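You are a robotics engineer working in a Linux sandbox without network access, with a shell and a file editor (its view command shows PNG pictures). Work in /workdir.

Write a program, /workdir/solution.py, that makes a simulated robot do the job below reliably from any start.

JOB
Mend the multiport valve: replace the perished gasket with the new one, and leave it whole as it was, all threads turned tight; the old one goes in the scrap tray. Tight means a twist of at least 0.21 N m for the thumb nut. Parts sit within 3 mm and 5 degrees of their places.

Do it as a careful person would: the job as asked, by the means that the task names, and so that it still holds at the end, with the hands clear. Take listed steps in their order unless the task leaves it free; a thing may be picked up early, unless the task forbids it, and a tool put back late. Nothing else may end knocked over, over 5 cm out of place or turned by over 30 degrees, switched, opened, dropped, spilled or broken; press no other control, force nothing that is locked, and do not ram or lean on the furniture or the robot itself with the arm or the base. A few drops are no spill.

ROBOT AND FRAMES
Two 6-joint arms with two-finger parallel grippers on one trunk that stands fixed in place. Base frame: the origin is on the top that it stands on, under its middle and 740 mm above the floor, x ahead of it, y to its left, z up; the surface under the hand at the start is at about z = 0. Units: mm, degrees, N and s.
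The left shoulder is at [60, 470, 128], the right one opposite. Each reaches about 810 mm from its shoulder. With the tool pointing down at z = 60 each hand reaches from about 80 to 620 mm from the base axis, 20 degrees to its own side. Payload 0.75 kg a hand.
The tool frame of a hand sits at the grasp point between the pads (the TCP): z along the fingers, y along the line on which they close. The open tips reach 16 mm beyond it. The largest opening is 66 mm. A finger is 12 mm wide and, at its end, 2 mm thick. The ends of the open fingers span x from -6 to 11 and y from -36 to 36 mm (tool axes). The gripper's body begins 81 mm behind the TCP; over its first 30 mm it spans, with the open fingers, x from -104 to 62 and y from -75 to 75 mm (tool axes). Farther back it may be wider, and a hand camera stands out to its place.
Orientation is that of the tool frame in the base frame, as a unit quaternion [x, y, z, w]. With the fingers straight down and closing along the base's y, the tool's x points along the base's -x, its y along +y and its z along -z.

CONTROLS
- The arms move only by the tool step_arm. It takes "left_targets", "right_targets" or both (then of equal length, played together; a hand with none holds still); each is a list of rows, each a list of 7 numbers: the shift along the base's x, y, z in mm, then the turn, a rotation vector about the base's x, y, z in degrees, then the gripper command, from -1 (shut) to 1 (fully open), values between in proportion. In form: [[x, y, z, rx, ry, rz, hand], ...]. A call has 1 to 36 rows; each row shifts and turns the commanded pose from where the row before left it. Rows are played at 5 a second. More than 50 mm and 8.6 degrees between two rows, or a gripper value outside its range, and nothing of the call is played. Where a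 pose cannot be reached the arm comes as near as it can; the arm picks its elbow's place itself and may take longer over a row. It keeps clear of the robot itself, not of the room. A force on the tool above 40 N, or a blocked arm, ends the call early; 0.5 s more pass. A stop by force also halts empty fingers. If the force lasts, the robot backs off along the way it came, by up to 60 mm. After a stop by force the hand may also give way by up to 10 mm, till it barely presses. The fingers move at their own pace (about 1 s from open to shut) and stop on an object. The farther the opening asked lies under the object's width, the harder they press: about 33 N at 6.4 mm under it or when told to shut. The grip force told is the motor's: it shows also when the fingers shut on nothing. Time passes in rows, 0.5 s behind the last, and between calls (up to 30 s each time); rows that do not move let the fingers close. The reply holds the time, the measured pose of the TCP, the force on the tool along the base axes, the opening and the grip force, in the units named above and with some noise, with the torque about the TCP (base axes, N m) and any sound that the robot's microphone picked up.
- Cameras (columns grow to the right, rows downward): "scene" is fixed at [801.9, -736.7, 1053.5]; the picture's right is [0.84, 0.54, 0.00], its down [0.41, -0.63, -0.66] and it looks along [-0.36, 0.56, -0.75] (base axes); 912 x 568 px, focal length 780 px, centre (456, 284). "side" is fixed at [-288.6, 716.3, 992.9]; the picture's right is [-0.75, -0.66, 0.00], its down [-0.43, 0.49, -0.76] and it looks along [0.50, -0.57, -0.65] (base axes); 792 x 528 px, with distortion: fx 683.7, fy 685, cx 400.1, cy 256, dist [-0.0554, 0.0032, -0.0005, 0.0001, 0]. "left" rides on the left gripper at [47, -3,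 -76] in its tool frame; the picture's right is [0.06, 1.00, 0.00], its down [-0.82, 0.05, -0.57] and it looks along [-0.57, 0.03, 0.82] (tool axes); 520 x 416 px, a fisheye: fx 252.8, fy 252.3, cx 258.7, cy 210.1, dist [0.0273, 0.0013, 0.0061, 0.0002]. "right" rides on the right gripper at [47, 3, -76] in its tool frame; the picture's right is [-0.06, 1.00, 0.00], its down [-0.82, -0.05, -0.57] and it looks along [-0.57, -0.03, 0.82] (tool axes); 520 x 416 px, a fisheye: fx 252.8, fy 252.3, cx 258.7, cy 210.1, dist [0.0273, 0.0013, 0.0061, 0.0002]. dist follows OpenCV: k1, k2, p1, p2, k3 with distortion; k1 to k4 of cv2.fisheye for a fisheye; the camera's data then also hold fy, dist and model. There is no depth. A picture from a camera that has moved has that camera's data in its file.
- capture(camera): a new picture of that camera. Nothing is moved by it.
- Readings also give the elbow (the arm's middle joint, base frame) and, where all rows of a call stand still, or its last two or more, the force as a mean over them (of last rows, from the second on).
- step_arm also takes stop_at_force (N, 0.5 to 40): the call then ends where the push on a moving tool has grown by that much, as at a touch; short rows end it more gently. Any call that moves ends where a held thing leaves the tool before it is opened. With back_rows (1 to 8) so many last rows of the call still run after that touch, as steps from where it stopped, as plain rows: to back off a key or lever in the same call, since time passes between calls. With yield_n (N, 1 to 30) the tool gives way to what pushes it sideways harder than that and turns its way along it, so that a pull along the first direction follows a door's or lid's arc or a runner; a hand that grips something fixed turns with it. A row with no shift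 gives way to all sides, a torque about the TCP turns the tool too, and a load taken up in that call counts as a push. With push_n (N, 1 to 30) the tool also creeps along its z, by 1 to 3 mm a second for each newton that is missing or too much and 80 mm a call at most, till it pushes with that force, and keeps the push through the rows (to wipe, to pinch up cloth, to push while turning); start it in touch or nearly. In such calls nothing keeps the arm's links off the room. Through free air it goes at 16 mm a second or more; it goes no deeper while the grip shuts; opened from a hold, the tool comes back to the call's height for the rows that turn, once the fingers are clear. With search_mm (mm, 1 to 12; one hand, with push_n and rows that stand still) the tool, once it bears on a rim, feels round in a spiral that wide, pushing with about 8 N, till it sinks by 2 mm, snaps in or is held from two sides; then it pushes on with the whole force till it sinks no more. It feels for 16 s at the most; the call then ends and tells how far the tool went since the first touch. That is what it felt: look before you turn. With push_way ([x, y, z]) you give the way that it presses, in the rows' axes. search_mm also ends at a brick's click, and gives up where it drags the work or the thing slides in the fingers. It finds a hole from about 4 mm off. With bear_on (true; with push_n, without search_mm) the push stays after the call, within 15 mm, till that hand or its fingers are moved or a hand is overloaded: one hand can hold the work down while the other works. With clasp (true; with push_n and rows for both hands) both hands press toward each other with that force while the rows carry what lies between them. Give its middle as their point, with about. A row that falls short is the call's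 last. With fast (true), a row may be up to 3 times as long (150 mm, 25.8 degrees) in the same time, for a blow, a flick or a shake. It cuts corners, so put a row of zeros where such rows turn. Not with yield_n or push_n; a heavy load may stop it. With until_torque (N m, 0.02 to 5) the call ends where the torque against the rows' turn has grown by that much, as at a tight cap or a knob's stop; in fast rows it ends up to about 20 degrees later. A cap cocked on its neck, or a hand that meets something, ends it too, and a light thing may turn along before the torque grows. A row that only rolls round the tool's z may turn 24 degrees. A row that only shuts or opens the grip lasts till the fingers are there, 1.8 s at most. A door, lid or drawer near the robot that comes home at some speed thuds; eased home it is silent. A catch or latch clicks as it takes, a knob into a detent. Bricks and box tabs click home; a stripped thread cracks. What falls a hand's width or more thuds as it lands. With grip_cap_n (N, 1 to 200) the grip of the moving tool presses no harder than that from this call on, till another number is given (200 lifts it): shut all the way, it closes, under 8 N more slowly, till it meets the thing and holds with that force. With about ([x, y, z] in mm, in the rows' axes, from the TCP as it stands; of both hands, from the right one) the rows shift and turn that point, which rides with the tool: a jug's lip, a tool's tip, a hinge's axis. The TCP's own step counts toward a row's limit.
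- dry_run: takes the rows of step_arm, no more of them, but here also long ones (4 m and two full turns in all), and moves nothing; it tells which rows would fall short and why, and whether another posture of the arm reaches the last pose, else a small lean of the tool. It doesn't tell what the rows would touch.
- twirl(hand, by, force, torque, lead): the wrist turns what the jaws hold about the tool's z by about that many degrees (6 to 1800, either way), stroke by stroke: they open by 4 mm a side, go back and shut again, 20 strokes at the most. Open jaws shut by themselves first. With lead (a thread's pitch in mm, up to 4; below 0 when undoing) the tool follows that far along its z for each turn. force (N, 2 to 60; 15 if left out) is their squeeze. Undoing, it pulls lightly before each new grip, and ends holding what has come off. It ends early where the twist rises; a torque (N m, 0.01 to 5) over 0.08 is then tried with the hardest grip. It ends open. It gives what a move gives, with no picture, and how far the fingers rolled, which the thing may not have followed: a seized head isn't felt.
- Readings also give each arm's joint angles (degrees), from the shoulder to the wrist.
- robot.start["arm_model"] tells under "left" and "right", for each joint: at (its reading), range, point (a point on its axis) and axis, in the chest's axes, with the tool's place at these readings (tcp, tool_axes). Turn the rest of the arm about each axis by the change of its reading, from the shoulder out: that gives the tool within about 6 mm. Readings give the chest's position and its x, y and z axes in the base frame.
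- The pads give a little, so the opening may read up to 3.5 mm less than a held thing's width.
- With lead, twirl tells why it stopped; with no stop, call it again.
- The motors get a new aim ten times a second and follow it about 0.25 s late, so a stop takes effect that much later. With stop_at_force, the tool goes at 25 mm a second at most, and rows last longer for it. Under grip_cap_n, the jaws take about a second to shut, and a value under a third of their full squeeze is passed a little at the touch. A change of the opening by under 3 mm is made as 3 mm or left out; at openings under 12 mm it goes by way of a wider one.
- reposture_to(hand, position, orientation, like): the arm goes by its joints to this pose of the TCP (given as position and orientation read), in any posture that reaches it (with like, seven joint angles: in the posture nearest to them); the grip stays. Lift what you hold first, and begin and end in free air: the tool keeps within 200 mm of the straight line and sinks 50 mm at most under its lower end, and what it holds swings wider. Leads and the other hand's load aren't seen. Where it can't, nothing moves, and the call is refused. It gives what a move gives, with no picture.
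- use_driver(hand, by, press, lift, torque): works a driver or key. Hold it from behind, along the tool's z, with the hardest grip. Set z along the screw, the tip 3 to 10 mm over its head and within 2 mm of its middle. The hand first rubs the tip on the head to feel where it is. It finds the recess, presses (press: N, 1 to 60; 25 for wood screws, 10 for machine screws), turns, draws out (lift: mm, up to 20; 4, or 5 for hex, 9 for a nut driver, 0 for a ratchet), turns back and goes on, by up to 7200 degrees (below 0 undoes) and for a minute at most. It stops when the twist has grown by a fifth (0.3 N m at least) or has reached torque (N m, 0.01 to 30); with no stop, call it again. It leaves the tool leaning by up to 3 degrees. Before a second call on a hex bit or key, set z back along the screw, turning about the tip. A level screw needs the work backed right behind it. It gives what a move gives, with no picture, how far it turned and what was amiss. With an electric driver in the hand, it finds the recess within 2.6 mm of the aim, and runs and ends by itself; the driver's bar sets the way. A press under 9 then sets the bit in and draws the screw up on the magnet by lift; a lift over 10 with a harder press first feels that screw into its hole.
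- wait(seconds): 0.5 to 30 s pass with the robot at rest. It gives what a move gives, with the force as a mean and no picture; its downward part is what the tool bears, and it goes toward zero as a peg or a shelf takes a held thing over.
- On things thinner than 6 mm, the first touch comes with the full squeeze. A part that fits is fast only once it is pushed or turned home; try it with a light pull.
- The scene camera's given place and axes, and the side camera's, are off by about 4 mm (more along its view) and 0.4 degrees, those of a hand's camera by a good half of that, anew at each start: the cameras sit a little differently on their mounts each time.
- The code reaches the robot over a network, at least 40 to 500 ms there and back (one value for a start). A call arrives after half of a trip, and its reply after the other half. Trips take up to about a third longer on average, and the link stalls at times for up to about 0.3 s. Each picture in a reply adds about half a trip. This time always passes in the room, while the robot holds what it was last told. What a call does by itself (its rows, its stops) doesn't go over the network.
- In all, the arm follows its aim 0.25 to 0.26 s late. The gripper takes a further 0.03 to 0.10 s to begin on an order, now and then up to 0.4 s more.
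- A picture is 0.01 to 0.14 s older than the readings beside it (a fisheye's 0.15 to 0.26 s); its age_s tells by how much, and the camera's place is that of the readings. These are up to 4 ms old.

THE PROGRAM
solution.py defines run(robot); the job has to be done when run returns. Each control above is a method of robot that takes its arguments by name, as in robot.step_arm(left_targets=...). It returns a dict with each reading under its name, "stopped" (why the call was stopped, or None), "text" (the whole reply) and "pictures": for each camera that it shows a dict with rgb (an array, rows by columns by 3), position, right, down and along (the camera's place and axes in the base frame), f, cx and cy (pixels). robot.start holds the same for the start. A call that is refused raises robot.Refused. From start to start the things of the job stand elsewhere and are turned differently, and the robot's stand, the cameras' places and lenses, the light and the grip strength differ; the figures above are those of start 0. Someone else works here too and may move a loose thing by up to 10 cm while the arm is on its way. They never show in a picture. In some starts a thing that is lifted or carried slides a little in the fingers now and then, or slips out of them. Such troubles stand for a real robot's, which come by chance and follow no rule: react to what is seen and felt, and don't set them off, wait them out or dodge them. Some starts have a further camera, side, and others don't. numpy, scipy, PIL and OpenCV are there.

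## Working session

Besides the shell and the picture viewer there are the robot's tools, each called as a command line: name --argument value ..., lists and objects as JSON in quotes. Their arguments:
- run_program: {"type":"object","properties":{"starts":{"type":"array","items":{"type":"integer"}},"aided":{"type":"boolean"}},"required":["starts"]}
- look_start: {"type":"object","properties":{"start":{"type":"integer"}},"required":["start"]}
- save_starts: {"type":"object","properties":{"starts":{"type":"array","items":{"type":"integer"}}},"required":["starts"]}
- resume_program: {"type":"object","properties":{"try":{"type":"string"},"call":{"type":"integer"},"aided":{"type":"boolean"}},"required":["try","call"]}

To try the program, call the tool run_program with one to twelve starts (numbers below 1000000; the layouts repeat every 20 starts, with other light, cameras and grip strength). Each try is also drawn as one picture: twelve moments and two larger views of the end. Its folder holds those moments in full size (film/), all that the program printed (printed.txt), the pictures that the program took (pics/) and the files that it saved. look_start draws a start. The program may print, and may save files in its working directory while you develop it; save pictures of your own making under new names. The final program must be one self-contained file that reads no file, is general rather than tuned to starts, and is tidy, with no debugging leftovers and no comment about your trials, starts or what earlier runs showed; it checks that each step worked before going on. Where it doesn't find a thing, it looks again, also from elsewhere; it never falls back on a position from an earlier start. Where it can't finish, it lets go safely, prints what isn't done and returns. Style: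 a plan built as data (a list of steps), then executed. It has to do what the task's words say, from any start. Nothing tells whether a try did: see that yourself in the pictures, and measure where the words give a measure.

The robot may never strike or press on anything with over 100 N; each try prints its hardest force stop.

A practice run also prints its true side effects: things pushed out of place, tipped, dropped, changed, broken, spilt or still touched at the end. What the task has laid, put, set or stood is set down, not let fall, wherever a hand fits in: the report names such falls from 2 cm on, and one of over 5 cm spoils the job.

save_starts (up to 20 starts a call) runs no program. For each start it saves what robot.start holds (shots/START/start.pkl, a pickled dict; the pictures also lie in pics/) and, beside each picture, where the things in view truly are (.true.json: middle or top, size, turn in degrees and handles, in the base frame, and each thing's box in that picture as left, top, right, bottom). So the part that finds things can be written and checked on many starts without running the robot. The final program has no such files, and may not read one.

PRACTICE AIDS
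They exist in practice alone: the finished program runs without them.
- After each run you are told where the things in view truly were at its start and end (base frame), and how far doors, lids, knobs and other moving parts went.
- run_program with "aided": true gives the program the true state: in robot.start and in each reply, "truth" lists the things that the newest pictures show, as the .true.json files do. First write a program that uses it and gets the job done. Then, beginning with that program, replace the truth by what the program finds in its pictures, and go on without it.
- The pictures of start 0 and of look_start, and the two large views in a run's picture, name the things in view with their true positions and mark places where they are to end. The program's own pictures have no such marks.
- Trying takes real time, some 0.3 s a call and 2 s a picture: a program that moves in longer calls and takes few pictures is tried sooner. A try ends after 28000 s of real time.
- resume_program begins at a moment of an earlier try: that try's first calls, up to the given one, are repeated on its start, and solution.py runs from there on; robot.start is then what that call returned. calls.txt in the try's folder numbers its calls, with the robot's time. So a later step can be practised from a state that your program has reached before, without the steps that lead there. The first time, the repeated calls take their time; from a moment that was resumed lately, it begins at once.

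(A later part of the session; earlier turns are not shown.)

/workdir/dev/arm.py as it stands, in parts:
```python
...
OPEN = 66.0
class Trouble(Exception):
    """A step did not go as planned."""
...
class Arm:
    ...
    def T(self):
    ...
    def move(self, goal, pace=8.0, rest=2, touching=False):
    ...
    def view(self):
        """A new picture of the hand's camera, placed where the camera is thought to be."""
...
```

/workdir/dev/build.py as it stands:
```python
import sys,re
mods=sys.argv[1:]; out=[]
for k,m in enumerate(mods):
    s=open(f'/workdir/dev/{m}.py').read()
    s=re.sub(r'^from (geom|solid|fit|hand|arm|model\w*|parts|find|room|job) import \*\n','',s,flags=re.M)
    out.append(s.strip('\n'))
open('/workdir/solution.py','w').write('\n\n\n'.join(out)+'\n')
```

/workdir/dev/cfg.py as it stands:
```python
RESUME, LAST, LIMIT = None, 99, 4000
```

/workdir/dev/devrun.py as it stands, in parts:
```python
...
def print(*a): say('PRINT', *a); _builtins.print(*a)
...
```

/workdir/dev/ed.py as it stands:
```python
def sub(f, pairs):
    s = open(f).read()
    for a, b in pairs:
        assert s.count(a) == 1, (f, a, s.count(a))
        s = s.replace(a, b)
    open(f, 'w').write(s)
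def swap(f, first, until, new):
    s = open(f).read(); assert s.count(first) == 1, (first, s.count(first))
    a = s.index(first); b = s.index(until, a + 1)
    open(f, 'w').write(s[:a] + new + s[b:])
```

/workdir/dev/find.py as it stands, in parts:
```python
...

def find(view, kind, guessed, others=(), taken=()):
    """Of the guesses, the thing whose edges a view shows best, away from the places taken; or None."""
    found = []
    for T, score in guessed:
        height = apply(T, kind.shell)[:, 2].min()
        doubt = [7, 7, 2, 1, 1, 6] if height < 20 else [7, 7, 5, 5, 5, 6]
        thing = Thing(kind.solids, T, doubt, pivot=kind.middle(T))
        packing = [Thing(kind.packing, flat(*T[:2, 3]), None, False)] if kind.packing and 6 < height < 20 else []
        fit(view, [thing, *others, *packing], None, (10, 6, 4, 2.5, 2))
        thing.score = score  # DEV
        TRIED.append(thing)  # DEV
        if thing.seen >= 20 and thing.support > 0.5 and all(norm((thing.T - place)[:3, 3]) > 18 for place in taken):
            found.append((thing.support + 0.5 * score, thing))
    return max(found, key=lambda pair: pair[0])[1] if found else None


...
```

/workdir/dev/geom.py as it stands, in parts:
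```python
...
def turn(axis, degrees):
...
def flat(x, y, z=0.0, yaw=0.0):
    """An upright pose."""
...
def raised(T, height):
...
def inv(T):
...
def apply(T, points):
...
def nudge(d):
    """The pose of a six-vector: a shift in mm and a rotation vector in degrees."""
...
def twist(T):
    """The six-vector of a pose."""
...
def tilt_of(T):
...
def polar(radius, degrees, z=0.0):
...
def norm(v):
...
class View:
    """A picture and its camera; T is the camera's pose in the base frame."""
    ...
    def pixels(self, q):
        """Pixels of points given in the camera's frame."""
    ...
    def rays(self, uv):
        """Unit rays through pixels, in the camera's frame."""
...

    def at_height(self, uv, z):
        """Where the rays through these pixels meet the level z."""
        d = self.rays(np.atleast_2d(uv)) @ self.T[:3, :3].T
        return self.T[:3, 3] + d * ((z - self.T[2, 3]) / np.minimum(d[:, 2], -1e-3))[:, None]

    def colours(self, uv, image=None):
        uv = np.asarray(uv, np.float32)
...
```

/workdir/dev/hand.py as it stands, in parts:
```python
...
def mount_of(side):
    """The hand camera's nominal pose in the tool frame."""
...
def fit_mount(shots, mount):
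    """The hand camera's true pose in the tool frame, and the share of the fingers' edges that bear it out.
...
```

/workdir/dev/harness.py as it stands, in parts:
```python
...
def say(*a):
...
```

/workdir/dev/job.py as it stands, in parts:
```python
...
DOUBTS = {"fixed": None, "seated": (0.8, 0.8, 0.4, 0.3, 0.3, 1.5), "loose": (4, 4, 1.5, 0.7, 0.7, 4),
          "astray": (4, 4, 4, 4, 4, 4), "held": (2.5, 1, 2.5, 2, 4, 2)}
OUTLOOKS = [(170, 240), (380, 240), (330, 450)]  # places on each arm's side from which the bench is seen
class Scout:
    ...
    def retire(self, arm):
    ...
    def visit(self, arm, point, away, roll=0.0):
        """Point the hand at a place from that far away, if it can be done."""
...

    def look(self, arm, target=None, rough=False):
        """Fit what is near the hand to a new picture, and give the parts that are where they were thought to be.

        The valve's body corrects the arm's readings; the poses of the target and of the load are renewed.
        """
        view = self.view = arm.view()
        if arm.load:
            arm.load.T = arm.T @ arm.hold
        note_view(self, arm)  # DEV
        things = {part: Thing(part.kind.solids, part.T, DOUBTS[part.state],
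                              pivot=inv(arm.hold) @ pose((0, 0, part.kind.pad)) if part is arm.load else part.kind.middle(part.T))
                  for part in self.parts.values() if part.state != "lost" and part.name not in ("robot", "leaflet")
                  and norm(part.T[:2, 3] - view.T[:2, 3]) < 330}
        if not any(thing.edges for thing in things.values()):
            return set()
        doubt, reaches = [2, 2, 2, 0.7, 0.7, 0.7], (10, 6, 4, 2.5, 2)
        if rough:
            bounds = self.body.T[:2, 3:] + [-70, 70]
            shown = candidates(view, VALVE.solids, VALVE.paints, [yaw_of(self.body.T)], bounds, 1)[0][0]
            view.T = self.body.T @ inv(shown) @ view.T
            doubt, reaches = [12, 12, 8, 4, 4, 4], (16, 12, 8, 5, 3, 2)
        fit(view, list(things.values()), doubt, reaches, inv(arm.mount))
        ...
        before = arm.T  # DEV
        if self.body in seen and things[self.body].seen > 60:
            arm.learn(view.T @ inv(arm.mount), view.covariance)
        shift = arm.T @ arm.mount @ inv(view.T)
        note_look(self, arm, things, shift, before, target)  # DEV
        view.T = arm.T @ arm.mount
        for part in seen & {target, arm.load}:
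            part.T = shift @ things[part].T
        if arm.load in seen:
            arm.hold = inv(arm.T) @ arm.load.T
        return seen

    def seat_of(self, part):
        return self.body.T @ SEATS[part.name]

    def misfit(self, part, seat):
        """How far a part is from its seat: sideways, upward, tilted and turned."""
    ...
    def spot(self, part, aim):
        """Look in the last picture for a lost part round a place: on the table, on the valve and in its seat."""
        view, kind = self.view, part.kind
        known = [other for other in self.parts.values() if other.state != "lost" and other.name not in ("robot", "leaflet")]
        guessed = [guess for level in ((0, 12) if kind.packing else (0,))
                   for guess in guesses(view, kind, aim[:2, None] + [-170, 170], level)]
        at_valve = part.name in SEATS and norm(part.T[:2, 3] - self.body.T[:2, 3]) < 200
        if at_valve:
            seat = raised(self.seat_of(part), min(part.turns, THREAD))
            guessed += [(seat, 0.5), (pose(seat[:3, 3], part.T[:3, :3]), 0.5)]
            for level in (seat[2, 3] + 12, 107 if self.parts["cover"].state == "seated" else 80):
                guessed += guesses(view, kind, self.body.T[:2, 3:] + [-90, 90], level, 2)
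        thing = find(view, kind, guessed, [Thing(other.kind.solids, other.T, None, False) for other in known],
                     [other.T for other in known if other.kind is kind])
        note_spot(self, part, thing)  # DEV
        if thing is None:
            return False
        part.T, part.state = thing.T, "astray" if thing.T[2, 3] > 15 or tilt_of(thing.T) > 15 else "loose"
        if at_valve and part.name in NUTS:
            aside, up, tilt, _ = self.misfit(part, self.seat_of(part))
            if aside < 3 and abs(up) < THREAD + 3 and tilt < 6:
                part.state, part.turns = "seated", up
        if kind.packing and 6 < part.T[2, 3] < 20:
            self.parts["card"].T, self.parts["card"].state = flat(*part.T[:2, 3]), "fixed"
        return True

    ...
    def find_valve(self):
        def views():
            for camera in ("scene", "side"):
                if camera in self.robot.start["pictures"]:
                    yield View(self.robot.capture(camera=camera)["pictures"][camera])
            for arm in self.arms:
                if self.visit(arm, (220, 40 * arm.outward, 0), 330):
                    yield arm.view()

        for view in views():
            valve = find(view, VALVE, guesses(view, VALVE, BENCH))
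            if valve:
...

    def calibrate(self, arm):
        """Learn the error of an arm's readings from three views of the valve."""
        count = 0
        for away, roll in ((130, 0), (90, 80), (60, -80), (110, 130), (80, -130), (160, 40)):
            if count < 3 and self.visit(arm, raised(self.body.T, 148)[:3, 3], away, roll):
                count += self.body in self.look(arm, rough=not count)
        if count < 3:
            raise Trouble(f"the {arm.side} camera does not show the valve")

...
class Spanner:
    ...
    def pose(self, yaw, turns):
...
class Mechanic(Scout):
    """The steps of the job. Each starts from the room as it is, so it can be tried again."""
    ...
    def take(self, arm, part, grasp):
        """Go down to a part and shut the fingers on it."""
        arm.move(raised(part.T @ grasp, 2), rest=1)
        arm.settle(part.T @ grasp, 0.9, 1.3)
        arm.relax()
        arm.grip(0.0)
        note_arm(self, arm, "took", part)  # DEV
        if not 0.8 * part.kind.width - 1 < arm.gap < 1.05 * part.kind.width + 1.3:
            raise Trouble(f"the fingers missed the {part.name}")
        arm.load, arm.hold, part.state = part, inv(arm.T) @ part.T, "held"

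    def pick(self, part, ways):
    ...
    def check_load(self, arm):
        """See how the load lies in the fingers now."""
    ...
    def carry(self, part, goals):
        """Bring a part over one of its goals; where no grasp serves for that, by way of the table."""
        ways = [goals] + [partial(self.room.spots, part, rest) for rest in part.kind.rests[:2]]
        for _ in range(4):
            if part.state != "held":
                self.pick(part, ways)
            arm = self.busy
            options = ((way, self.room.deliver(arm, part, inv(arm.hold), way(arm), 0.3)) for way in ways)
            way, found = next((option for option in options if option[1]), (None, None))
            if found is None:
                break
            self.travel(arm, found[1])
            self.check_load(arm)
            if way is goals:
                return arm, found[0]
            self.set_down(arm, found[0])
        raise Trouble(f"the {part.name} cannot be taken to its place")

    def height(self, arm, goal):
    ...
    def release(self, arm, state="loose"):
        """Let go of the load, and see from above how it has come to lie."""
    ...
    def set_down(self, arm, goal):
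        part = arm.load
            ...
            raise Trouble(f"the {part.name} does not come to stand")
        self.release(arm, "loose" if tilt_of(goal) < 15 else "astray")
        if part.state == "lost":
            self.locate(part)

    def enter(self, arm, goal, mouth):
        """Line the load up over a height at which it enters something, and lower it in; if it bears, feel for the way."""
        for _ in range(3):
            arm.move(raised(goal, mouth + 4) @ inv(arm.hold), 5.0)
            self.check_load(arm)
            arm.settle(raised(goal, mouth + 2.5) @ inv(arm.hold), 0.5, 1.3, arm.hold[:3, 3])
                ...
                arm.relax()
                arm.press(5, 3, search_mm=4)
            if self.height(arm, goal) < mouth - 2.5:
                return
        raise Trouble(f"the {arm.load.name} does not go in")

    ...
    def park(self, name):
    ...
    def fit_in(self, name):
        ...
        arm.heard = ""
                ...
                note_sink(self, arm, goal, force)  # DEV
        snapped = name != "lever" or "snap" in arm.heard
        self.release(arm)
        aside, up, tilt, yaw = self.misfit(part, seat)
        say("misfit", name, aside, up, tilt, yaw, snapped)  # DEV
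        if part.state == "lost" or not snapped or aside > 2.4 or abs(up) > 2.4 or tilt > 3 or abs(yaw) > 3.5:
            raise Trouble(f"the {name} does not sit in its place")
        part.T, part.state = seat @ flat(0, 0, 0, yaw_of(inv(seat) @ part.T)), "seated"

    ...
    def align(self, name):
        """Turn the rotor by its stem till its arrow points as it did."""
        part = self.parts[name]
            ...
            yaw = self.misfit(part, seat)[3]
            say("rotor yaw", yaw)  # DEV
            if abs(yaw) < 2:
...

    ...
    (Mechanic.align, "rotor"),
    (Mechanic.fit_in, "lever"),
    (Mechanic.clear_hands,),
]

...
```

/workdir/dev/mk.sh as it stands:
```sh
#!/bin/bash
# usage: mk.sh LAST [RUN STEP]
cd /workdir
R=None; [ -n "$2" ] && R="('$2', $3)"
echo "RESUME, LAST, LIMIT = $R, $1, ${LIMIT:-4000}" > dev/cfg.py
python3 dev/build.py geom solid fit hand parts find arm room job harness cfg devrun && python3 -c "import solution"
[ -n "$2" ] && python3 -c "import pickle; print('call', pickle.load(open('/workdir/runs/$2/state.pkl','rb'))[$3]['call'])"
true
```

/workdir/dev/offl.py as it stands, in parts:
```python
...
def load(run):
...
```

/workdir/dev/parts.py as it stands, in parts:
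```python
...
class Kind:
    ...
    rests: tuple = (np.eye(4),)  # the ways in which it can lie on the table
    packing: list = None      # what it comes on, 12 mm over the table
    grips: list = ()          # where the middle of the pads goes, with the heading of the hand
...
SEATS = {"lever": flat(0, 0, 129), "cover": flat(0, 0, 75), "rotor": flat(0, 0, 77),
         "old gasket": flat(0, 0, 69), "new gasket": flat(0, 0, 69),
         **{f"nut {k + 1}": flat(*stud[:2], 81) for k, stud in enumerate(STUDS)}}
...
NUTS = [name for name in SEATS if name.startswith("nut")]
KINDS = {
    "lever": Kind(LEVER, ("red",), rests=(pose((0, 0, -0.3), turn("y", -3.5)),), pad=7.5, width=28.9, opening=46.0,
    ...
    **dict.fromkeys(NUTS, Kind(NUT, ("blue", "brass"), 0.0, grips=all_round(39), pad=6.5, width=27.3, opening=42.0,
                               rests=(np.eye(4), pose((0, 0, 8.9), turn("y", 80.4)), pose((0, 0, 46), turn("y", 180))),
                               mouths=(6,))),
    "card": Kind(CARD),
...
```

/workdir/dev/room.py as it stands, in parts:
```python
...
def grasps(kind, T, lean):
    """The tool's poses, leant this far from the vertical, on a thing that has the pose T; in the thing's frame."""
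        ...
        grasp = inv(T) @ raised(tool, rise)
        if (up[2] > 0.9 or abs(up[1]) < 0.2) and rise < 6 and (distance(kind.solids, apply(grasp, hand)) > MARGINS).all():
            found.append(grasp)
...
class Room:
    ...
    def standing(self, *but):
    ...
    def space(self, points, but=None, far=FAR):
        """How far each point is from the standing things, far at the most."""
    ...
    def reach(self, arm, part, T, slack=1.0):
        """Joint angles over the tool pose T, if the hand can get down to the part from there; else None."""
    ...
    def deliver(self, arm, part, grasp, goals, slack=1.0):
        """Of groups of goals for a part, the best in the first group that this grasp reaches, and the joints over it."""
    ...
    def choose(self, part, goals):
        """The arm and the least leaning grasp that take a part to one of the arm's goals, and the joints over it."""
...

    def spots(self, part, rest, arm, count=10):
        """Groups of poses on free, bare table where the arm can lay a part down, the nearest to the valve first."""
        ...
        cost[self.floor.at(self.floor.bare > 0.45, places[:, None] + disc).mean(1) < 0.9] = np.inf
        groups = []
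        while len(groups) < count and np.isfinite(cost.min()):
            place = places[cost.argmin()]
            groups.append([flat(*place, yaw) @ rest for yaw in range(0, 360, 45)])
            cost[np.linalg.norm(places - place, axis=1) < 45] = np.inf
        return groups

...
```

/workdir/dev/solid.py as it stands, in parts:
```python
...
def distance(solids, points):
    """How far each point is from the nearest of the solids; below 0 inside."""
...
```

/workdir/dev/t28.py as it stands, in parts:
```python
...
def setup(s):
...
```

```bash
cd /workdir/dev; cp job.py job_v2.py; cp room.py room_v2.py; python3 - <<'EOF'
from ed import *
sub('job.py',[
('"held": (2.5, 1, 2.5, 2, 4, 2)}','"held": (2.5, 0.4, 2.5, 0.2, 4, 2)}'),
('''        if arm.load in seen:
            arm.hold = inv(arm.T) @ arm.load.T
        return seen
''','''        if arm.load in seen:
            arm.hold = inv(arm.T) @ arm.load.T
        for part in things.keys() - {target}:
            if part.state == "loose" and things[part].due > 30 and things[part].support < 0.2:
                say("gone?", part.name, things[part].due, things[part].support)  # DEV
                self.spot(part, part.T[:3, 3])
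        return seen
'''),
('''        known = [other for other in self.parts.values() if other.state != "lost" and other.name not in ("robot", "leaflet")]
''','''        known = [other for other in self.known() if other is not part]
'''),
('''                  for part in self.parts.values() if part.state != "lost" and part.name not in ("robot", "leaflet")
                  and norm(part.T[:2, 3] - view.T[:2, 3]) < 330}
''','''                  for part in self.known() if norm(part.T[:2, 3] - view.T[:2, 3]) < 330}
'''),
('''    def look(self, arm, target=None, rough=False):''','''    def known(self):
        """The parts whose looks and places are known."""
        return [part for part in self.parts.values() if part.state != "lost" and part.name not in ("robot", "leaflet")]

    def look(self, arm, target=None, rough=False):'''),
('''        for arm in self.arms:
            self.busy = None
            self.retire(arm)
            shots = [(View(self.robot.start["pictures"][arm.side]), OPEN), (arm.view(), arm.gap)]
            arm.mount = fit_mount(shots, mount_of(arm.side))
''','''        for arm in self.arms:
            self.busy = None
            self.retire(arm)
            self.find_camera(arm)
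'''),
('''    def calibrate(self, arm):''','''    def find_camera(self, arm):
        """Learn how a camera sits on its hand, from pictures of the fingers before several backgrounds."""
        shots = [(View(self.robot.start["pictures"][arm.side]), OPEN)]
        for roll in (70, -70, 140, 0):
            shots.append((arm.view(), arm.gap))
            arm.mount, share = fit_mount(shots, mount_of(arm.side))
            say("mount", twist(inv(mount_of(arm.side)) @ arm.mount), share)  # DEV
            if share > 0.7:
                return
            self.visit(arm, (290, 400 * arm.outward, 0), 260, roll)
        raise Trouble(f"the {arm.side} camera does not show its fingers")

    def calibrate(self, arm):'''),
('''        arm.load, arm.hold, part.state = part, inv(arm.T) @ part.T, "held"
''','''        squared = twist(inv(arm.T) @ part.T @ grasp) * [1, 0, 1, 0, 1, 1]
        arm.load, arm.hold, part.state = part, nudge(squared) @ inv(grasp), "held"
'''),
('for rest in part.kind.rests[:2]]\n        for _ in range(4):','for rest in part.kind.stages or part.kind.rests]\n        for _ in range(6):'),
('''        self.release(arm, "loose" if tilt_of(goal) < 15 else "astray")
        if part.state == "lost":
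''','''        self.release(arm)
        if part.state == "lost" or tilt_of(goal) > 15:
            part.state = "lost"
'''),
('''        snapped = name != "lever" or "snap" in arm.heard
        self.release(arm)
        aside, up, tilt, yaw = self.misfit(part, seat)
        say("misfit", name, aside, up, tilt, yaw, snapped)  # DEV
        if part.state == "lost" or not snapped or aside > 2.4 or abs(up) > 2.4 or tilt > 3 or abs(yaw) > 3.5:
            raise Trouble(f"the {name} does not sit in its place")
''','''        snapped = "snap" in arm.heard
        self.release(arm)
        aside, up, tilt, yaw = self.misfit(part, seat)
        say("misfit", name, aside, up, tilt, yaw, snapped)  # DEV
        sits = snapped and abs(up) < 5 if name == "lever" else abs(up) < 2.4 and tilt < 3 and abs(yaw) < 3.5
        if part.state == "lost" or aside > 2.4 or not sits:
            if name == "lever":
                self.park(name)
                self.align("rotor")
            raise Trouble(f"the {name} does not sit in its place")
'''),
('''        """Turn the rotor by its stem till its arrow points as it did."""''','''        """Turn the rotor or the lever in its seat till it points as it did."""'''),
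('say("rotor yaw", yaw)','say("yaw", name, yaw)'),
('''    (Mechanic.fit_in, "lever"),
''','''    (Mechanic.fit_in, "lever"),
    (Mechanic.align, "lever"),
'''),
])
sub('room.py',[
('and rise < 6 and','and rise < 9 and'),
('''        groups = []
        while len(groups) < count and np.isfinite(cost.min()):
            place = places[cost.argmin()]
            groups.append([flat(*place, yaw) @ rest for yaw in range(0, 360, 45)])
''','''        groups = []
        while len(groups) < count and np.isfinite(cost.min()):
            place = places[cost.argmin()]
            poses = [flat(*place, yaw) @ rest for yaw in range(0, 360, 45)]
            groups.append([T for T in poses if tilt_of(T) < 15 or self.rightable(arm, part, T)])
'''),
('''    def spots(self, part''','''    def rightable(self, arm, part, T):
        """Whether a part that is not upright can be taken at the pose T with a good lean toward its top."""
        return any(self.reach(arm, part, T @ grasp) is not None
                   for lean in (38, -38) for grasp in grasps(part.kind, T, lean) if -grasp[2, 2] > T[2, 2])

    def spots(self, part'''),
])
sub('parts.py',[
('''    packing: list = None ''','''    stages: tuple = ()        # the ways in which it is put down to be taken anew, if they are not its rests
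    packing: list = None '''),
('''rests=(np.eye(4), pose((0, 0, 8.9), turn("y", 80.4)), pose((0, 0, 46), turn("y", 180))),
                               mouths=(6,))),''','''rests=(np.eye(4), LYING, UPENDED), stages=(np.eye(4), LYING, TIPPING, UPENDED), mouths=(6,))),'''),
('''KINDS = {''','''LYING, TIPPING, UPENDED = (pose((0, 0, z), turn("y", tilt)) for z, tilt in ((8.9, 80.4), (32.4, 115), (46, 180)))
KINDS = {'''),
])
EOF
cat t28.py t29.py
```

```text
from t22 import *
from room import *
np.set_printoptions(suppress=True, precision=0, linewidth=200)
def setup(s):
    st=pickle.load(open(f'/workdir/shots/{s}/start.pkl','rb')); tr=truth(s)
    class R: start=st
    arms=[Arm(R,x) for x in('left','right')]; room=Room(arms); P=room.parts; V=tr['valve']
    P['body'].T,P['body'].state=V,'fixed'
    for n in SEATS: P[n].T,P[n].state=V@SEATS[n],'seated'
    for n,k in (('new gasket','gasket'),('tray','tray'),('leaflet','leaflet'),('card','card')): P[n].T,P[n].state=tr[k],'loose'
    room.floor.bare[:]=1
    return arms,room,P,V
def desc(arm,T): return f'{arm.side[0]} h{heading(T):.0f} l{180-tilt_of(T):.0f}'
if __name__=='__main__':
  for s in map(int,sys.argv[1:]):
    arms,room,P,V=setup(s); out=[]; print('start',s,V[:2,3])
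    def carry(n,goals,state):
        t=time.time(); c=room.choose(P[n],goals)
        if not c: out.append(f'{n}: NONE'); return
        arm,g,q=c; goal,q2=room.deliver(arm,P[n],g,goals(arm),0.3)
        arm.q=q; arm.load,arm.hold,P[n].state=P[n],inv(g),'held'; path=room.route(arm,q2); arm.load=None
        out.append(f'{n}: {desc(arm,P[n].T@g)}->{goal[:2,3]} {len(path)}r {time.time()-t:.1f}s'); P[n].T,P[n].state=goal,state
    park=lambda n: carry(n,lambda a:room.spots(P[n],P[n].kind.rests[0],a),'loose')
    seat=lambda n: carry(n,lambda a:[[raised(V@SEATS[n],6*(n in NUTS))@flat(0,0,0,y) for y in np.arange(0,360,P[n].kind.period or 15)]],'seated')
    park('lever')
    for n in NUTS:
        t=time.time(); sw=room.sweep(P[n],V@SEATS[n]); out.append(f'[{desc(sw[0],sw[1])} {sw[2]} {time.time()-t:.1f}s]' if sw else '[NONE]'); P[n].T=raised(P[n].T,6); park(n)
    park('cover'); park('rotor'); print('  ',' | '.join(out)); out=[]
    carry('old gasket',lambda a:[[flat(*P['tray'].T[:2,3],4,y) for y in range(0,360,15)]],'loose')
    for n in ['new gasket','rotor','cover',*NUTS,'lever']: seat(n)
    print('  ',' | '.join(out))
from t28 import *
import room as RM
old=Room.route
def route(self,arm,goal):
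    try: return old(self,arm,goal)
    except Trouble:
        print('FAIL',arm.load.name,arm.q,goal,[self.clearance(arm.true(q),arm.gap,None,arm) for q in (arm.q,goal)])
        for up in (0,10,26):
            c=[arm.q,arm.lifted(arm.q,up),arm.lifted(goal,up),goal]
            print(up,[[round(self.clearance(arm.true(a+(b-a)*t),arm.gap,None,arm)) for t in np.linspace(0,1,8)] for a,b in zip(c,c[1:])], arm.true(c[2])[:3,3])
        return []
Room.route=route
src=open('t28.py').read().split("if __name__=='__main__':")[1]
exec('if 1:'+src)
```

```bash
cd /workdir/dev; cat > t36.py <<'EOF'
from t28 import *
from functools import partial
rng=np.random.default_rng(int(sys.argv[1])); fails=0; total=0; import collections; stat=collections.Counter()
def plan(room,part,goals):
    ways=[goals]+[partial(room.spots,part,rest) for rest in part.kind.stages or part.kind.rests]; seq=[]
    for _ in range(6):
        c=next(filter(None,(room.choose(part,g) for g in ways)),None)
        if c is None: return seq+['NOGRASP']
        arm,g,q=c
        way,found=next(((w,f) for w in ways for f in [room.deliver(arm,part,g,w(arm),0.3)] if f),(None,None))
        seq.append(f'{180-tilt_of(part.T@g):.0f}>{180-tilt_of(found[0]@g):.0f}:t{tilt_of(found[0]):.0f}')
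        if way is goals: return seq
        part.T=found[0]
        if 100<tilt_of(part.T)<130: part.T=flat(*apply(part.T,(0,0,39))[:2],0,np.degrees(np.arctan2(part.T[1,2],part.T[0,2])))@pose((-38,0,0))@LYING
    return seq+['LOOP']
for s in map(int,sys.argv[2:]):
    arms,room,P,V=setup(s)
    for n in ['lever',*NUTS,'cover','rotor']:
        goals=lambda a:room.spots(P[n],P[n].kind.rests[0],a)
        if n in NUTS: P[n].T=raised(P[n].T,6)
        arm,g,q=room.choose(P[n],goals); P[n].T,P[n].state=room.deliver(arm,P[n],g,goals(arm),0.3)[0],'loose'
    P['old gasket'].T=raised(P['tray'].T,4)
    for n in ['new gasket','rotor','cover',*NUTS,'lever']:
        part=P[n]; home=part.T; seat=raised(V@SEATS[n],6*(n in NUTS))
        goals=lambda a:[[seat@flat(0,0,0,y) for y in np.arange(0,360,part.kind.period or 15)]]
        for k in range(3 if n in NUTS else 1):
            for _ in range(50):
                rest=part.kind.rests[k]; T=flat(*(home[:2,3]+polar(rng.uniform(50,108),rng.uniform(0,360))[:2]),0,rng.uniform(0,360))@rest
                if room.space(apply(T,part.kind.shell),part).min()>1: break
            part.T=T; t=time.time(); gap=room.space(apply(T,part.kind.shell),part).min(); seq=plan(room,part,goals); total+=1; stat[n[:3],k,len(seq)]+=1
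            if seq[-1] in('NOGRASP','LOOP') or len(seq)>3 or time.time()-t>25:
                near=min(room.standing(part),key=lambda o:distance(o.kind.solids,apply(inv(o.T)@T,part.kind.shell)).min())
                fails+=seq[-1] in('NOGRASP','LOOP'); print(s,n,'rest',k,T[:2,3],f'gap {gap:.0f} to {near.name}',seq,f'{time.time()-t:.0f}s',flush=True)
        part.T,part.state=V@SEATS[n],'seated'
print(fails,total,sorted(stat.items()))
EOF
(timeout 550 python3 t36.py 0 0 1 2 3 4 5 6 > /tmp/a.txt 2>&1 &  timeout 550 python3 t36.py 1 7 8 11 13 15 12 19 > /tmp/b.txt 2>&1; wait); cat /tmp/a.txt /tmp/b.txt
```

```text
0 nut 2 rest 1 [ 64. 140.] gap 60 to robot ['NOGRASP'] 5s
0 nut 3 rest 2 [ 313. -142.] gap 11 to tray ['0>0:t180', '22>44:t115', '30>50:t0'] 32s
2 nut 2 rest 2 [166. 140.] gap 29 to body ['8>8:t180', '15>51:t115', '30>50:t0'] 26s
3 nut 3 rest 1 [ 123. -231.] gap 14 to tray ['NOGRASP'] 6s
3 nut 3 rest 2 [ 170. -115.] gap 17 to body ['8>8:t180', '0>0:t180', '0>0:t180', '0>0:t180', '0>0:t180', '0>0:t180', 'LOOP'] 101s
4 nut 1 rest 1 [344.  85.] gap 3 to nut 2 ['NOGRASP'] 6s
4 nut 2 rest 2 [302.  93.] gap 14 to body ['8>8:t180', '15>51:t115', '30>50:t0'] 32s
5 nut 3 rest 1 [240. -47.] gap 10 to body ['NOGRASP'] 6s
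6 nut 2 rest 2 [293. 172.] gap 23 to body ['0>0:t180', '15>51:t115', '30>50:t0'] 32s
6 nut 3 rest 2 [451. -24.] gap 10 to leaflet ['8>8:t180', '15>51:t115', '30>50:t0'] 25s
5 91 [(('cov', 0, 1), 7), (('lev', 0, 1), 7), (('new', 0, 1), 7), (('nut', 0, 1), 21), (('nut', 1, 1), 15), (('nut', 1, 2), 6), (('nut', 2, 2), 14), (('nut', 2, 3), 6), (('nut', 2, 7), 1), (('rot', 0, 1), 7)]
7 nut 2 rest 2 [250. 114.] gap 13 to body ['8>8:t180', '15>51:t115', '30>50:t0'] 27s
8 nut 1 rest 2 [324.  66.] gap 5 to leaflet ['0>0:t180', '15>51:t115', '30>50:t0'] 28s
11 nut 3 rest 2 [169. -81.] gap 23 to body ['0>0:t180', '15>51:t115', '30>50:t0'] 27s
13 nut 1 rest 2 [ 363. -107.] gap 24 to body ['0>0:t180', '22>44:t115', '30>50:t0'] 35s
13 nut 2 rest 2 [339. 127.] gap 3 to card ['0>0:t180', '15>51:t115', '30>50:t0'] 31s
13 nut 3 rest 1 [  75. -264.] gap 41 to tray ['NOGRASP'] 5s
13 nut 3 rest 2 [ 210. -186.] gap 16 to tray ['NOGRASP'] 16s
12 nut 3 rest 2 [ 223. -207.] gap 10 to tray ['0>0:t180', '22>44:t115', '30>50:t0'] 36s
19 nut 3 rest 1 [108. -49.] gap 17 to robot ['NOGRASP'] 6s
3 91 [(('cov', 0, 1), 7), (('lev', 0, 1), 7), (('new', 0, 1), 7), (('nut', 0, 1), 21), (('nut', 1, 1), 17), (('nut', 1, 2), 4), (('nut', 2, 1), 1), (('nut', 2, 2), 14), (('nut', 2, 3), 6), (('rot', 0, 1), 7)]
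```

```bash
cd /workdir; dev/mk.sh 99 026_start6 16
```

```text
call 475
```

resume_program --try "026_start6" --call 475 --aided true

```text
start 6: the program ran to its end; ended at 1530 s after 157 calls; force stops 0; side effects: none; picture: runs/028_start6/film.png
truly, at the start (base frame, mm): new gasket middle [330.0, 341.0, 16.0], turned -100.0 degrees; valve cover middle [258.0, 50.0, 100.0], turned -90.0 degrees; thumb nut middle [324.0, 50.0, 104.0], turned -90.0 degrees; thumb nut middle [205.0, 126.0, 104.0], turned -90.0 degrees; thumb nut middle [205.0, -26.0, 104.0], turned -90.0 degrees; selector lever middle [214.0, 50.0, 139.0], turned -90.0 degrees; valve scrap top [200.0, -208.0, 4.0], turned -123.0 degrees; packing card middle [330.0, 341.0, 6.0], turned -110.0 degrees; scrap tray middle [200.0, -208.0, 16.0], turned -123.0 degrees; leaflet middle [572.0, -4.0, 133.0], turned -91.0 degrees
truly, at the end (base frame, mm): new gasket middle [240.0, 49.0, 73.0], turned -162.0 degrees; valve rotor middle [240.0, 50.0, 110.0], turned -90.0 degrees; valve cover middle [258.0, 49.0, 100.0], turned -90.0 degrees; thumb nut middle [324.0, 50.0, 104.0], turned 6.0 degrees; thumb nut middle [34.0, 164.0, 14.0], turned 31.0 degrees; thumb nut middle [353.0, -102.0, 23.0], turned 14.0 degrees; selector lever middle [161.0, 279.0, 9.0], turned -137.0 degrees; perished gasket middle [201.0, -209.0, 8.0], turned -60.0 degrees; valve scrap top [201.0, -207.0, 4.0], turned -123.0 degrees; packing card middle [330.0, 341.0, 6.0], turned -110.0 degrees; scrap tray middle [201.0, -207.0, 16.0], turned -123.0 degrees
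fit_in nut 2: the nut 2 does not sit in its place
fit_in nut 2: the nut 2 does not come away
fit_in nut 2: the nut 2 does not come away
fit_in nut 2: the nut 2 does not come away
fit_in nut 2: the nut 2 does not come away
Not done from step 16
```

```bash
cd /workdir; cut -c1-210 runs/028_start6/say.txt | grep -v "sink" | head -50; cd dev; python3 tr.py 028_start6 nut | head -40
```

```text
==== step 16 fit_in ('nut 2',) #475 t=1226 real 0 cpu 1
wide nut 2 0.00 0.00
#477 t=1230 look left arm [-0.   0.4  0.   0.1  0.2 -0. ] nut 2:0/0.00 body:73/0.62
       nut 2 moved [ 0.1 -0.2 -0.  -0.  -0.1 -0. ] at [418.9 179.5  -0.3] y0 t0.6 true [476, 256, 23] y-53 t180 err [-57.4 -76.5  -0.3]
#479 t=1234 look left arm [-0.1 -0.  -0.   0.  -0.   0. ] cover:124/0.77 rotor:22/1.00 nut 1:35/0.91 body:98/0.68
#479 t=1234 spot nut 2 [488.3 261.4  46.3] y180 t180 43 0.94 0.42 true [476, 256, 23] y-53 t180 err [12.4  5.5  0.3]
#481 t=1251 look left arm [0. 0. 0. 0. 0. 0.] nut 2:87/0.90
       nut 2 moved [ 0.6 -0.3 -1.6  0.1 -0.4 -0. ] at [487.7 261.1  47.9] y180 t179.5 true [476, 256, 23] y-53 t180 err [11.9  5.1  1.9]
#488 t=1262 took nut 2 left T [492.1 260.7  21.8] head -0 lean 1 q [26. 31. 86.  2. 65. 26.] gap 27.60
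#491 t=1266 look left arm [0. 0. 0. 0. 0. 0.] nut 2:80/0.73
       nut 2 moved [ 0.9 -0.2  0.1 -0.3 -1.9 -0. ] at [486.2 260.6  86.2] y-180 t177.7 true [476, 256, 62] y-53 t180 err [11.1  4.7  1.2]
#493 t=1273 look left arm [ 0.  -0.   0.1 -0.  -0.   0. ] nut 2:81/0.73 body:88/0.60
       nut 2 moved [ 0.   0.1  0.1  0.1  0.  -0.3] at [342.  215.7  86.4] y135 t179.7 true [330, 209, 61] y-98 t177 err [11.8  6.7  2.4]
#501 t=1285 look left arm [-0.1 -0.2 -0.   0.  -0.  -0. ] nut 2:81/0.88 body:80/0.61
       nut 2 moved [ 0.2  0.2 -0.4 -0.  -0.3 -0.1] at [344.7 214.1  48.8] y135 t179.1 true [333, 208, 23] y-98 t180 err [12.   5.8  2.8]
#503 t=1288 look left arm [-0.2  0.2 -0.  -0.  -0.  -0. ] cover:138/0.81 rotor:26/1.00 body:108/0.76
#503 t=1288 spot nut 2 [345.5 213.6  46.2] y180 t180 30 0.94 0.44 true [333, 208, 23] y-98 t180 err [12.6  5.6  0.2]
#505 t=1302 look left arm [ 0.3  0.2  0.2 -0.  -0.   0. ] nut 2:57/0.97 body:63/0.52
       nut 2 moved [ 1.2 -0.  -5.3  0.4 -1.2 -0.1] at [344.4 213.6  51.5] y-180 t178.5 true [333, 208, 23] y-98 t180 err [11.9  5.4  5.5]
#509 t=1309 took nut 2 left T [350.  211.5  24. ] head -15 lean 14 q [39. 23. 99.  9. 72. 21.] gap 27.30
#512 t=1314 look left arm [-0.1  0.1  0.  -0.  -0.   0. ] nut 2:45/0.78 body:85/0.49
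       nut 2 moved [ 0.6  0.2  1.5  0.  -0.4 -0.2] at [345.3 213.2  90. ] y-179 t177.8 true [334, 207, 63] y-97 t180 err [12.   5.8  4. ]
wide nut 2 0.61 0.63
#514 t=1319 look left arm [0. 0. 0. 0. 0. 0.] nut 2:34/0.61
       nut 2 moved [-0.2 -0.2  1.4  0.1 -1.5 -0.3] at [416.7 210.5  73.2] y-134 t113.7 true [420, 222, 64] y-63 t117 err [11.6  3.4 -0. ]
wide nut 2 0.45 0.33
#523 t=1332 look left arm [0. 0. 0. 0. 0. 0.] nut 2:31/0.45
       nut 2 moved [ 4.6 -0.6 -2.8  1.   0.7  0.4] at [414.7 206.7  30.3] y-137 t114.6 true [414, 211, 13] y-164 t82 err [15.9 10.   7.6]
#525 t=1337 look left arm [ 0.  -0.1 -0.2  0.  -0.   0. ] cover:148/0.80 rotor:22/1.00 nut 1:38/0.95 body:137/0.80
#525 t=1337 spot nut 2 [411.7 199.2   8.7] y49 t81 34 0.74 0.74 true [414, 211, 13] y-164 t82 err [12.7  5.2 -0.6]
#527 t=1343 look left arm [0. 0. 0. 0. 0. 0.] lever:9/0.82 nut 2:99/0.88
       nut 2 moved [-0.7 -0.5 -0.5  0.5  0.9 -0. ] at [411.7 198.4   9.3] y49 t81.6 true [414, 211, 13] y-164 t82 err [12.9  4.3 -0.4]
#530 t=1348 took nut 2 left T [441.3 232.2  20.5] head 48 lean 31 q [20. 33. 87. 32. 76. 56.] gap 27.30
wide nut 2 0.62 0.62
#533 t=1352 look left arm [0. 0. 0. 0. 0. 0.] lever:7/0.70 nut 2:79/0.62
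       nut 2 moved [ 1.3  0.4 -1.4  0.1  3.1 -0.2] at [412.4 196.7  46.8] y47 t84.6 true [416, 210, 52] y-165 t82 err [11.7  3.7 -3. ]
wide nut 2 0.62 0.62
#535 t=1358 look left arm [-0.6 -0.2 -0.4  0.3 -0.1 -0. ] cover:222/0.76 rotor:2/1.00 nut 1:40/0.71 nut 2:84/0.62 body:127/0.64
       nut 2 moved [-1.7 -1.1  2.3 -1.  -2.8  0.8] at [214.8 132.5 133.5] y-60 t3.4 true [201, 128, 156] y42 t3 err [13.4  5.8  0.5]
wide nut 2 0.67 0.67
#537 t=1361 look left arm [ 0.3  0.1 -0.2  0.1 -0.1 -0.1] cover:135/0.64 nut 1:10/0.83 nut 2:90/0.67 body:164/0.62
       nut 2 moved [-0.8 -0.   0.   0.1 -0.1 -0. ] at [218.5 133.3  96.4] y-60 t0.2 true [206, 127, 119] y42 t1 err [12.5  6.2  0.4]
  #71 t=1383.3 step_arm ['the left tool went since the first touch: [-9.0, -6.0, -11.9]', 'stopped in row 3 (left hand): it sank and bears again, or is held from two sides; the commanded pose is now the measure
wide nut 2 0.04 0.04
#550 t=1388 look left arm [-0.2 -0.2  0.1 -0.   0.   0.1] cover:225/0.77 rotor:6/0.60 nut 1:39/0.77 nut 2:12/0.04 body:130/0.66
       nut 2 moved [-1.7 -1.7 -0.5 -0.  -0.1  0.1] at [206.6 119.4  83.2] y-60 t2.7 true [324, 50, 104] y96 t0 err [-117.4   70.5    2.2]
misfit nut 2 15.49 -3.26 2.68 0.00 False
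PRINT fit_in nut 2: the nut 2 does not sit in its place
#555 t=1398 look left arm [ 0.2 -0.   0.1 -0.   0.  -0. ] cover:181/0.91 rotor:32/1.00 nut 1:39/0.88 nut 3:32/0.97 body:192/0.88
#555 t=1398 spot nut 2 [320.4  67.2 108. ] y0 t5 24 0.53 0.64 true [324, 50, 104] y96 t0 err [-4.7 18.7 26.9]
476 thumb nut [324.0, 50.0, 104.0] 6.0 0
476 thumb nut [476.0, 256.0, 23.0] -143.0 180
476 thumb nut [353.0, -102.0, 23.0] 14.0 0
489 thumb nut [476.0, 256.0, 28.0] -143.0 180
490 thumb nut [475.0, 256.0, 62.0] -143.0 180
492 thumb nut [330.0, 209.0, 61.0] 172.0 177
494 thumb nut [329.0, 211.0, 26.0] 172.0 177
495 thumb nut [331.0, 208.0, 24.0] 172.0 178
510 thumb nut [334.0, 207.0, 28.0] 172.0 180
511 thumb nut [334.0, 207.0, 63.0] 173.0 180
513 thumb nut [420.0, 222.0, 64.0] -153.0 117
515 thumb nut [419.0, 225.0, 26.0] -154.0 118
517 thumb nut [420.0, 222.0, 23.0] -153.0 118
521 thumb nut [414.0, 211.0, 13.0] 106.0 82
531 thumb nut [415.0, 211.0, 19.0] 105.0 82
532 thumb nut [416.0, 210.0, 52.0] 105.0 82
534 thumb nut [201.0, 128.0, 156.0] -48.0 3
536 thumb nut [206.0, 127.0, 119.0] -48.0 1
539 thumb nut [205.0, 124.0, 119.0] -49.0 1
540 thumb nut [204.0, 125.0, 122.0] -49.0 1
541 thumb nut [206.0, 126.0, 116.0] -49.0 1
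545 thumb nut [205.0, 123.0, 116.0] -48.0 1
546 thumb nut [197.0, 115.0, 104.0] -49.0 1
547 thumb nut [197.0, 114.0, 107.0] -49.0 1
548 thumb nut [194.0, 112.0, 104.0] -50.0 8
549 thumb nut [34.0, 164.0, 14.0] 31.0 90
```

View /workdir/runs/028_start6/film.png

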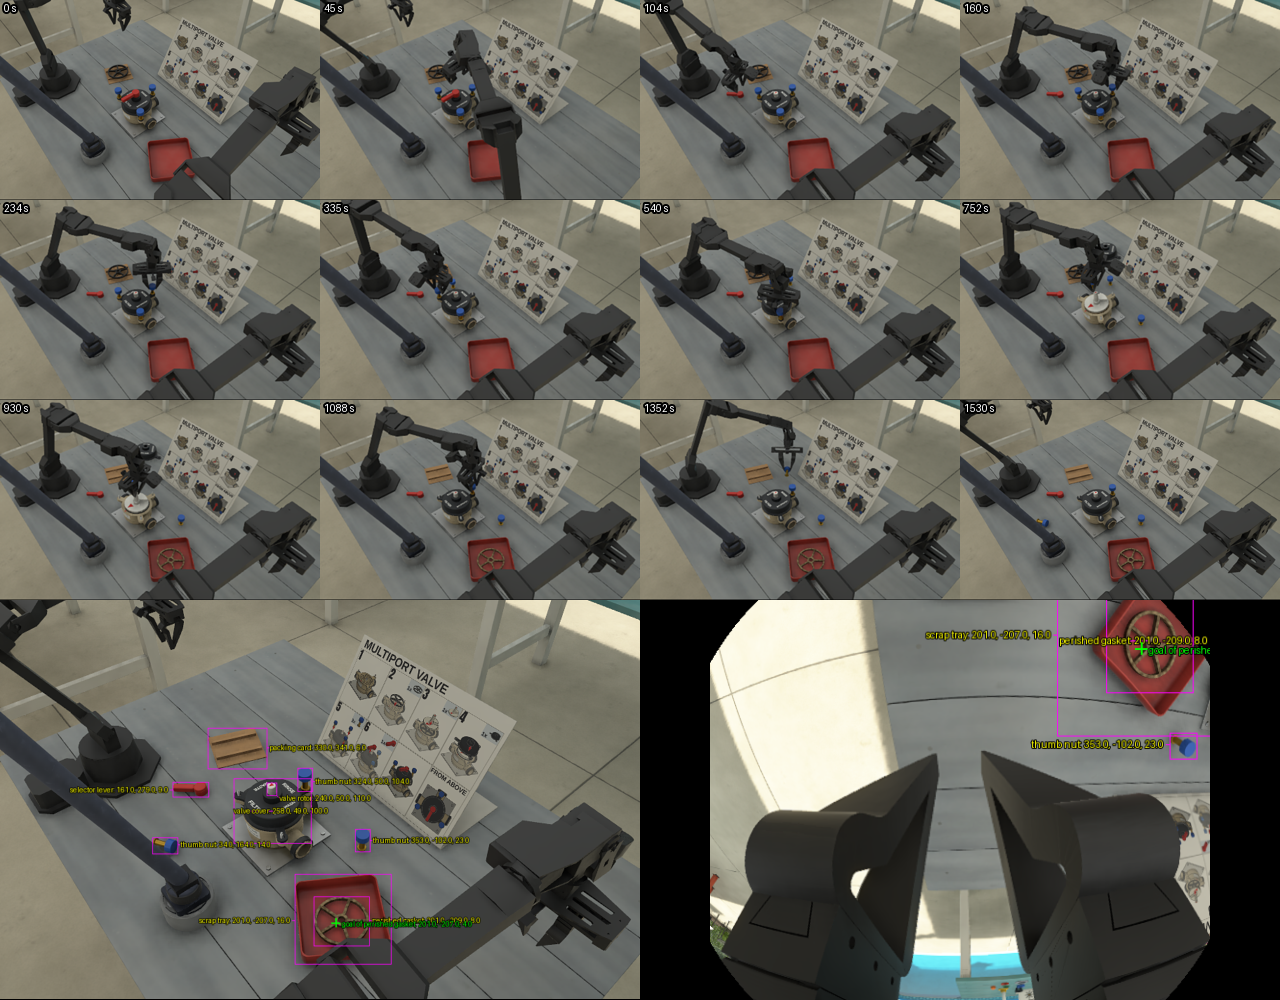

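```bash
cd /workdir; grep -h "went since" runs/026*/say.txt | cut -c1-110; for s in 1 2 5 8; do grep "took nut\|took cover\|took rotor" runs/026_start$s/say.txt | awk '{for(i=1;i<=NF;i++) if($i=="lean") printf "%s%s:%s ",$4,$5,$(i+1)} END {print ""}'; done; cd dev; python3 - <<'EOF'
from ed import *
sub('geom.py',[
('''    def at_height(self, uv, z):
        """Where the rays through these pixels meet the level z."""
        d = self.rays(np.atleast_2d(uv)) @ self.T[:3, :3].T
        return self.T[:3, 3] + d * ((z - self.T[2, 3]) / np.minimum(d[:, 2], -1e-3))[:, None]

''','''    def hide(self, points):
        """Leave out of account the part of the picture that these points span."""
        local = apply(inv(self.T), points)
        uv = self.pixels(local[local[:, 2] > 5])
        if len(uv):
            cv2.fillConvexPoly(self.clear, cv2.convexHull(np.round(uv).astype(np.int32)), 0)

'''),
])
sub('find.py',[
('''def find(view, kind, guessed, others=(), taken=()):
    """Of the guesses, the thing whose edges a view shows best, away from the places taken; or None."""''','''def find(view, kind, guessed, others=()):
    """Of the guesses, the thing whose edges a view shows best; or None."""'''),
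(''' and all(norm((thing.T - place)[:3, 3]) > 18 for place in taken):''',':'),
])
sub('parts.py',[
('''LYING, TIPPING, UPENDED = (pose((0, 0, z), turn("y", tilt)) for z, tilt in ((8.9, 80.4), (32.4, 115), (46, 180)))''',
 '''UPRIGHT, LYING, ROLLING, TIPPING, UPENDED = (pose((0, 0, z), turn("y", tilt)) for z, tilt in
                                             ((0, 0), (9.2, 81.5), (14.3, 90), (32.4, 115), (46, 180)))'''),
('rests=(np.eye(4), LYING, UPENDED), stages=(np.eye(4), LYING, TIPPING, UPENDED), mouths=(6,))),','''mouths=(6,), rests=(UPRIGHT, LYING, ROLLING, UPENDED),
                               stages=(UPRIGHT, LYING, TIPPING, UPENDED))),'''),
])
sub('job.py',[
('''        known = [other for other in self.known() if other is not part]
''','''        known = [other for other in self.known() if other is not part]
        for other in self.room.standing(part):
            if other.kind is kind or other.name == "leaflet":
                view.hide(apply(other.T, other.kind.shell))
'''),
('''for other in known],
                     [other.T for other in known if other.kind is kind])''','''for other in known])'''),
('''"astray" if thing.T[2, 3] > 15 or tilt_of(thing.T) > 15 else "loose"''','''"loose" if apply(thing.T, kind.shell)[:, 2].min() < 15 else "astray"'''),
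('''        ways = [goals] + [partial(self.room.spots, part, rest) for rest in part.kind.stages or part.kind.rests]
        for _ in range(6):
            if part.state != "held":
''','''        relays = [partial(self.room.spots, part, rest) for rest in part.kind.stages or part.kind.rests]
        ways = [lambda arm: goals(arm) if tilt_of(part.T) < 60 else [], *relays]
        for _ in range(6):
            if part.state != "held":
'''),
('if way is goals:','if way not in relays:'),
('''        for _ in range(3):
            arm.move(raised(goal, mouth + 4) @ inv(arm.hold), 5.0)
''','''        for _ in range(4):
            if self.height(arm, goal) < mouth + 1:
                arm.move(raised(arm.T, mouth + 4 - self.height(arm, goal)), 3.0, 1)
            arm.move(raised(goal, mouth + 4) @ inv(arm.hold), 5.0)
'''),
('''            if self.height(arm, goal) < mouth - 2.5:
                return
''','''            if self.height(arm, goal) < mouth - 2.5 and norm((arm.T @ arm.hold - goal)[:2, 3]) < 4:
                return
'''),
('''        snapped = "snap" in arm.heard
        self.release(arm)
''','''        snapped = "snap" in arm.heard
        self.check_load(arm)
        say("held misfit", name, *self.misfit(part, seat))  # DEV
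        if not snapped and norm(self.misfit(part, seat)[:2]) > 4.5:
            raise Trouble(f"the {name} has not gone down into its place")
        self.release(arm)
'''),
])
EOF
sed -n '/def fit_in/,/def screw/p' job.py
```

```text
  #584 t=1577.0 step_arm ['the right tool went since the first touch: [-1.5, -2.6, -6.1]', 'stopped in row 3 (
  #500 t=1199.4 step_arm ['the left tool went since the first touch: [-0.2, 2.6, -6.3]', 'stopped in row 3 (le
  #570 t=1470.7 step_arm ['the right tool went since the first touch: [-0.3, -3.4, -6.1]', 'stopped in row 3 (
  #640 t=1691.2 step_arm ['the right tool went since the first touch: [0.0, -3.2, -13.0]', 'stopped in row 3 (
  #577 t=1574.2 step_arm ['the right tool went since the first touch: [-2.5, -3.7, -5.9]', 'stopped in row 3 (
nut1:0 nut2:15 
nut1:0 nut2:15 nut3:22 coverleft:16 rotorleft:15 rotorleft:15 coverleft:15 nut1:0 nut2:15 nut3:23 
nut1:0 nut2:15 nut3:30 coverleft:8 rotorleft:8 rotorleft:8 coverleft:8 nut1:0 nut2:15 nut3:30 
nut1:0 nut2:8 nut3:22 coverright:15 rotorleft:8 rotorleft:8 coverright:15 nut1:0 nut2:8 nut3:22 
    def fit_in(self, name):
        part = self.parts[name]
        part.turns = THREAD if name in NUTS else 0.0
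        seat = raised(self.seat_of(part), part.turns)
        if name == "lever":
            seat[:2, 3] = self.parts["rotor"].T[:2, 3]
        arm, goal = self.carry(part, lambda _: [[seat @ flat(0, 0, 0, yaw)
                                                 for yaw in np.arange(0, 360, part.kind.period or 15)]])
        for mouth in part.kind.mouths:
            self.enter(arm, goal, mouth)
        arm.heard = ""
        if self.height(arm, goal) > 4:
            arm.move(raised(goal, 3) @ inv(arm.hold), 3.0, 1, touching=True)
        self.sink(arm, goal, self.height(arm, goal), -5)
        for force in (14, 20, 28):
            if name == "lever" and "snap" not in arm.heard:
                arm.press(force, 14)
                note_sink(self, arm, goal, force)  # DEV
        snapped = "snap" in arm.heard
        self.check_load(arm)
        say("held misfit", name, *self.misfit(part, seat))  # DEV
        if not snapped and norm(self.misfit(part, seat)[:2]) > 4.5:
            raise Trouble(f"the {name} has not gone down into its place")
        self.release(arm)
        aside, up, tilt, yaw = self.misfit(part, seat)
        say("misfit", name, aside, up, tilt, yaw, snapped)  # DEV
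        sits = snapped and abs(up) < 5 if name == "lever" else abs(up) < 2.4 and tilt < 3 and abs(yaw) < 3.5
        if part.state == "lost" or aside > 2.4 or not sits:
            if name == "lever":
                self.park(name)
                self.align("rotor")
            raise Trouble(f"the {name} does not sit in its place")
        part.T, part.state = seat @ flat(0, 0, 0, yaw_of(inv(seat) @ part.T)), "seated"

    def screw(self, name):
```

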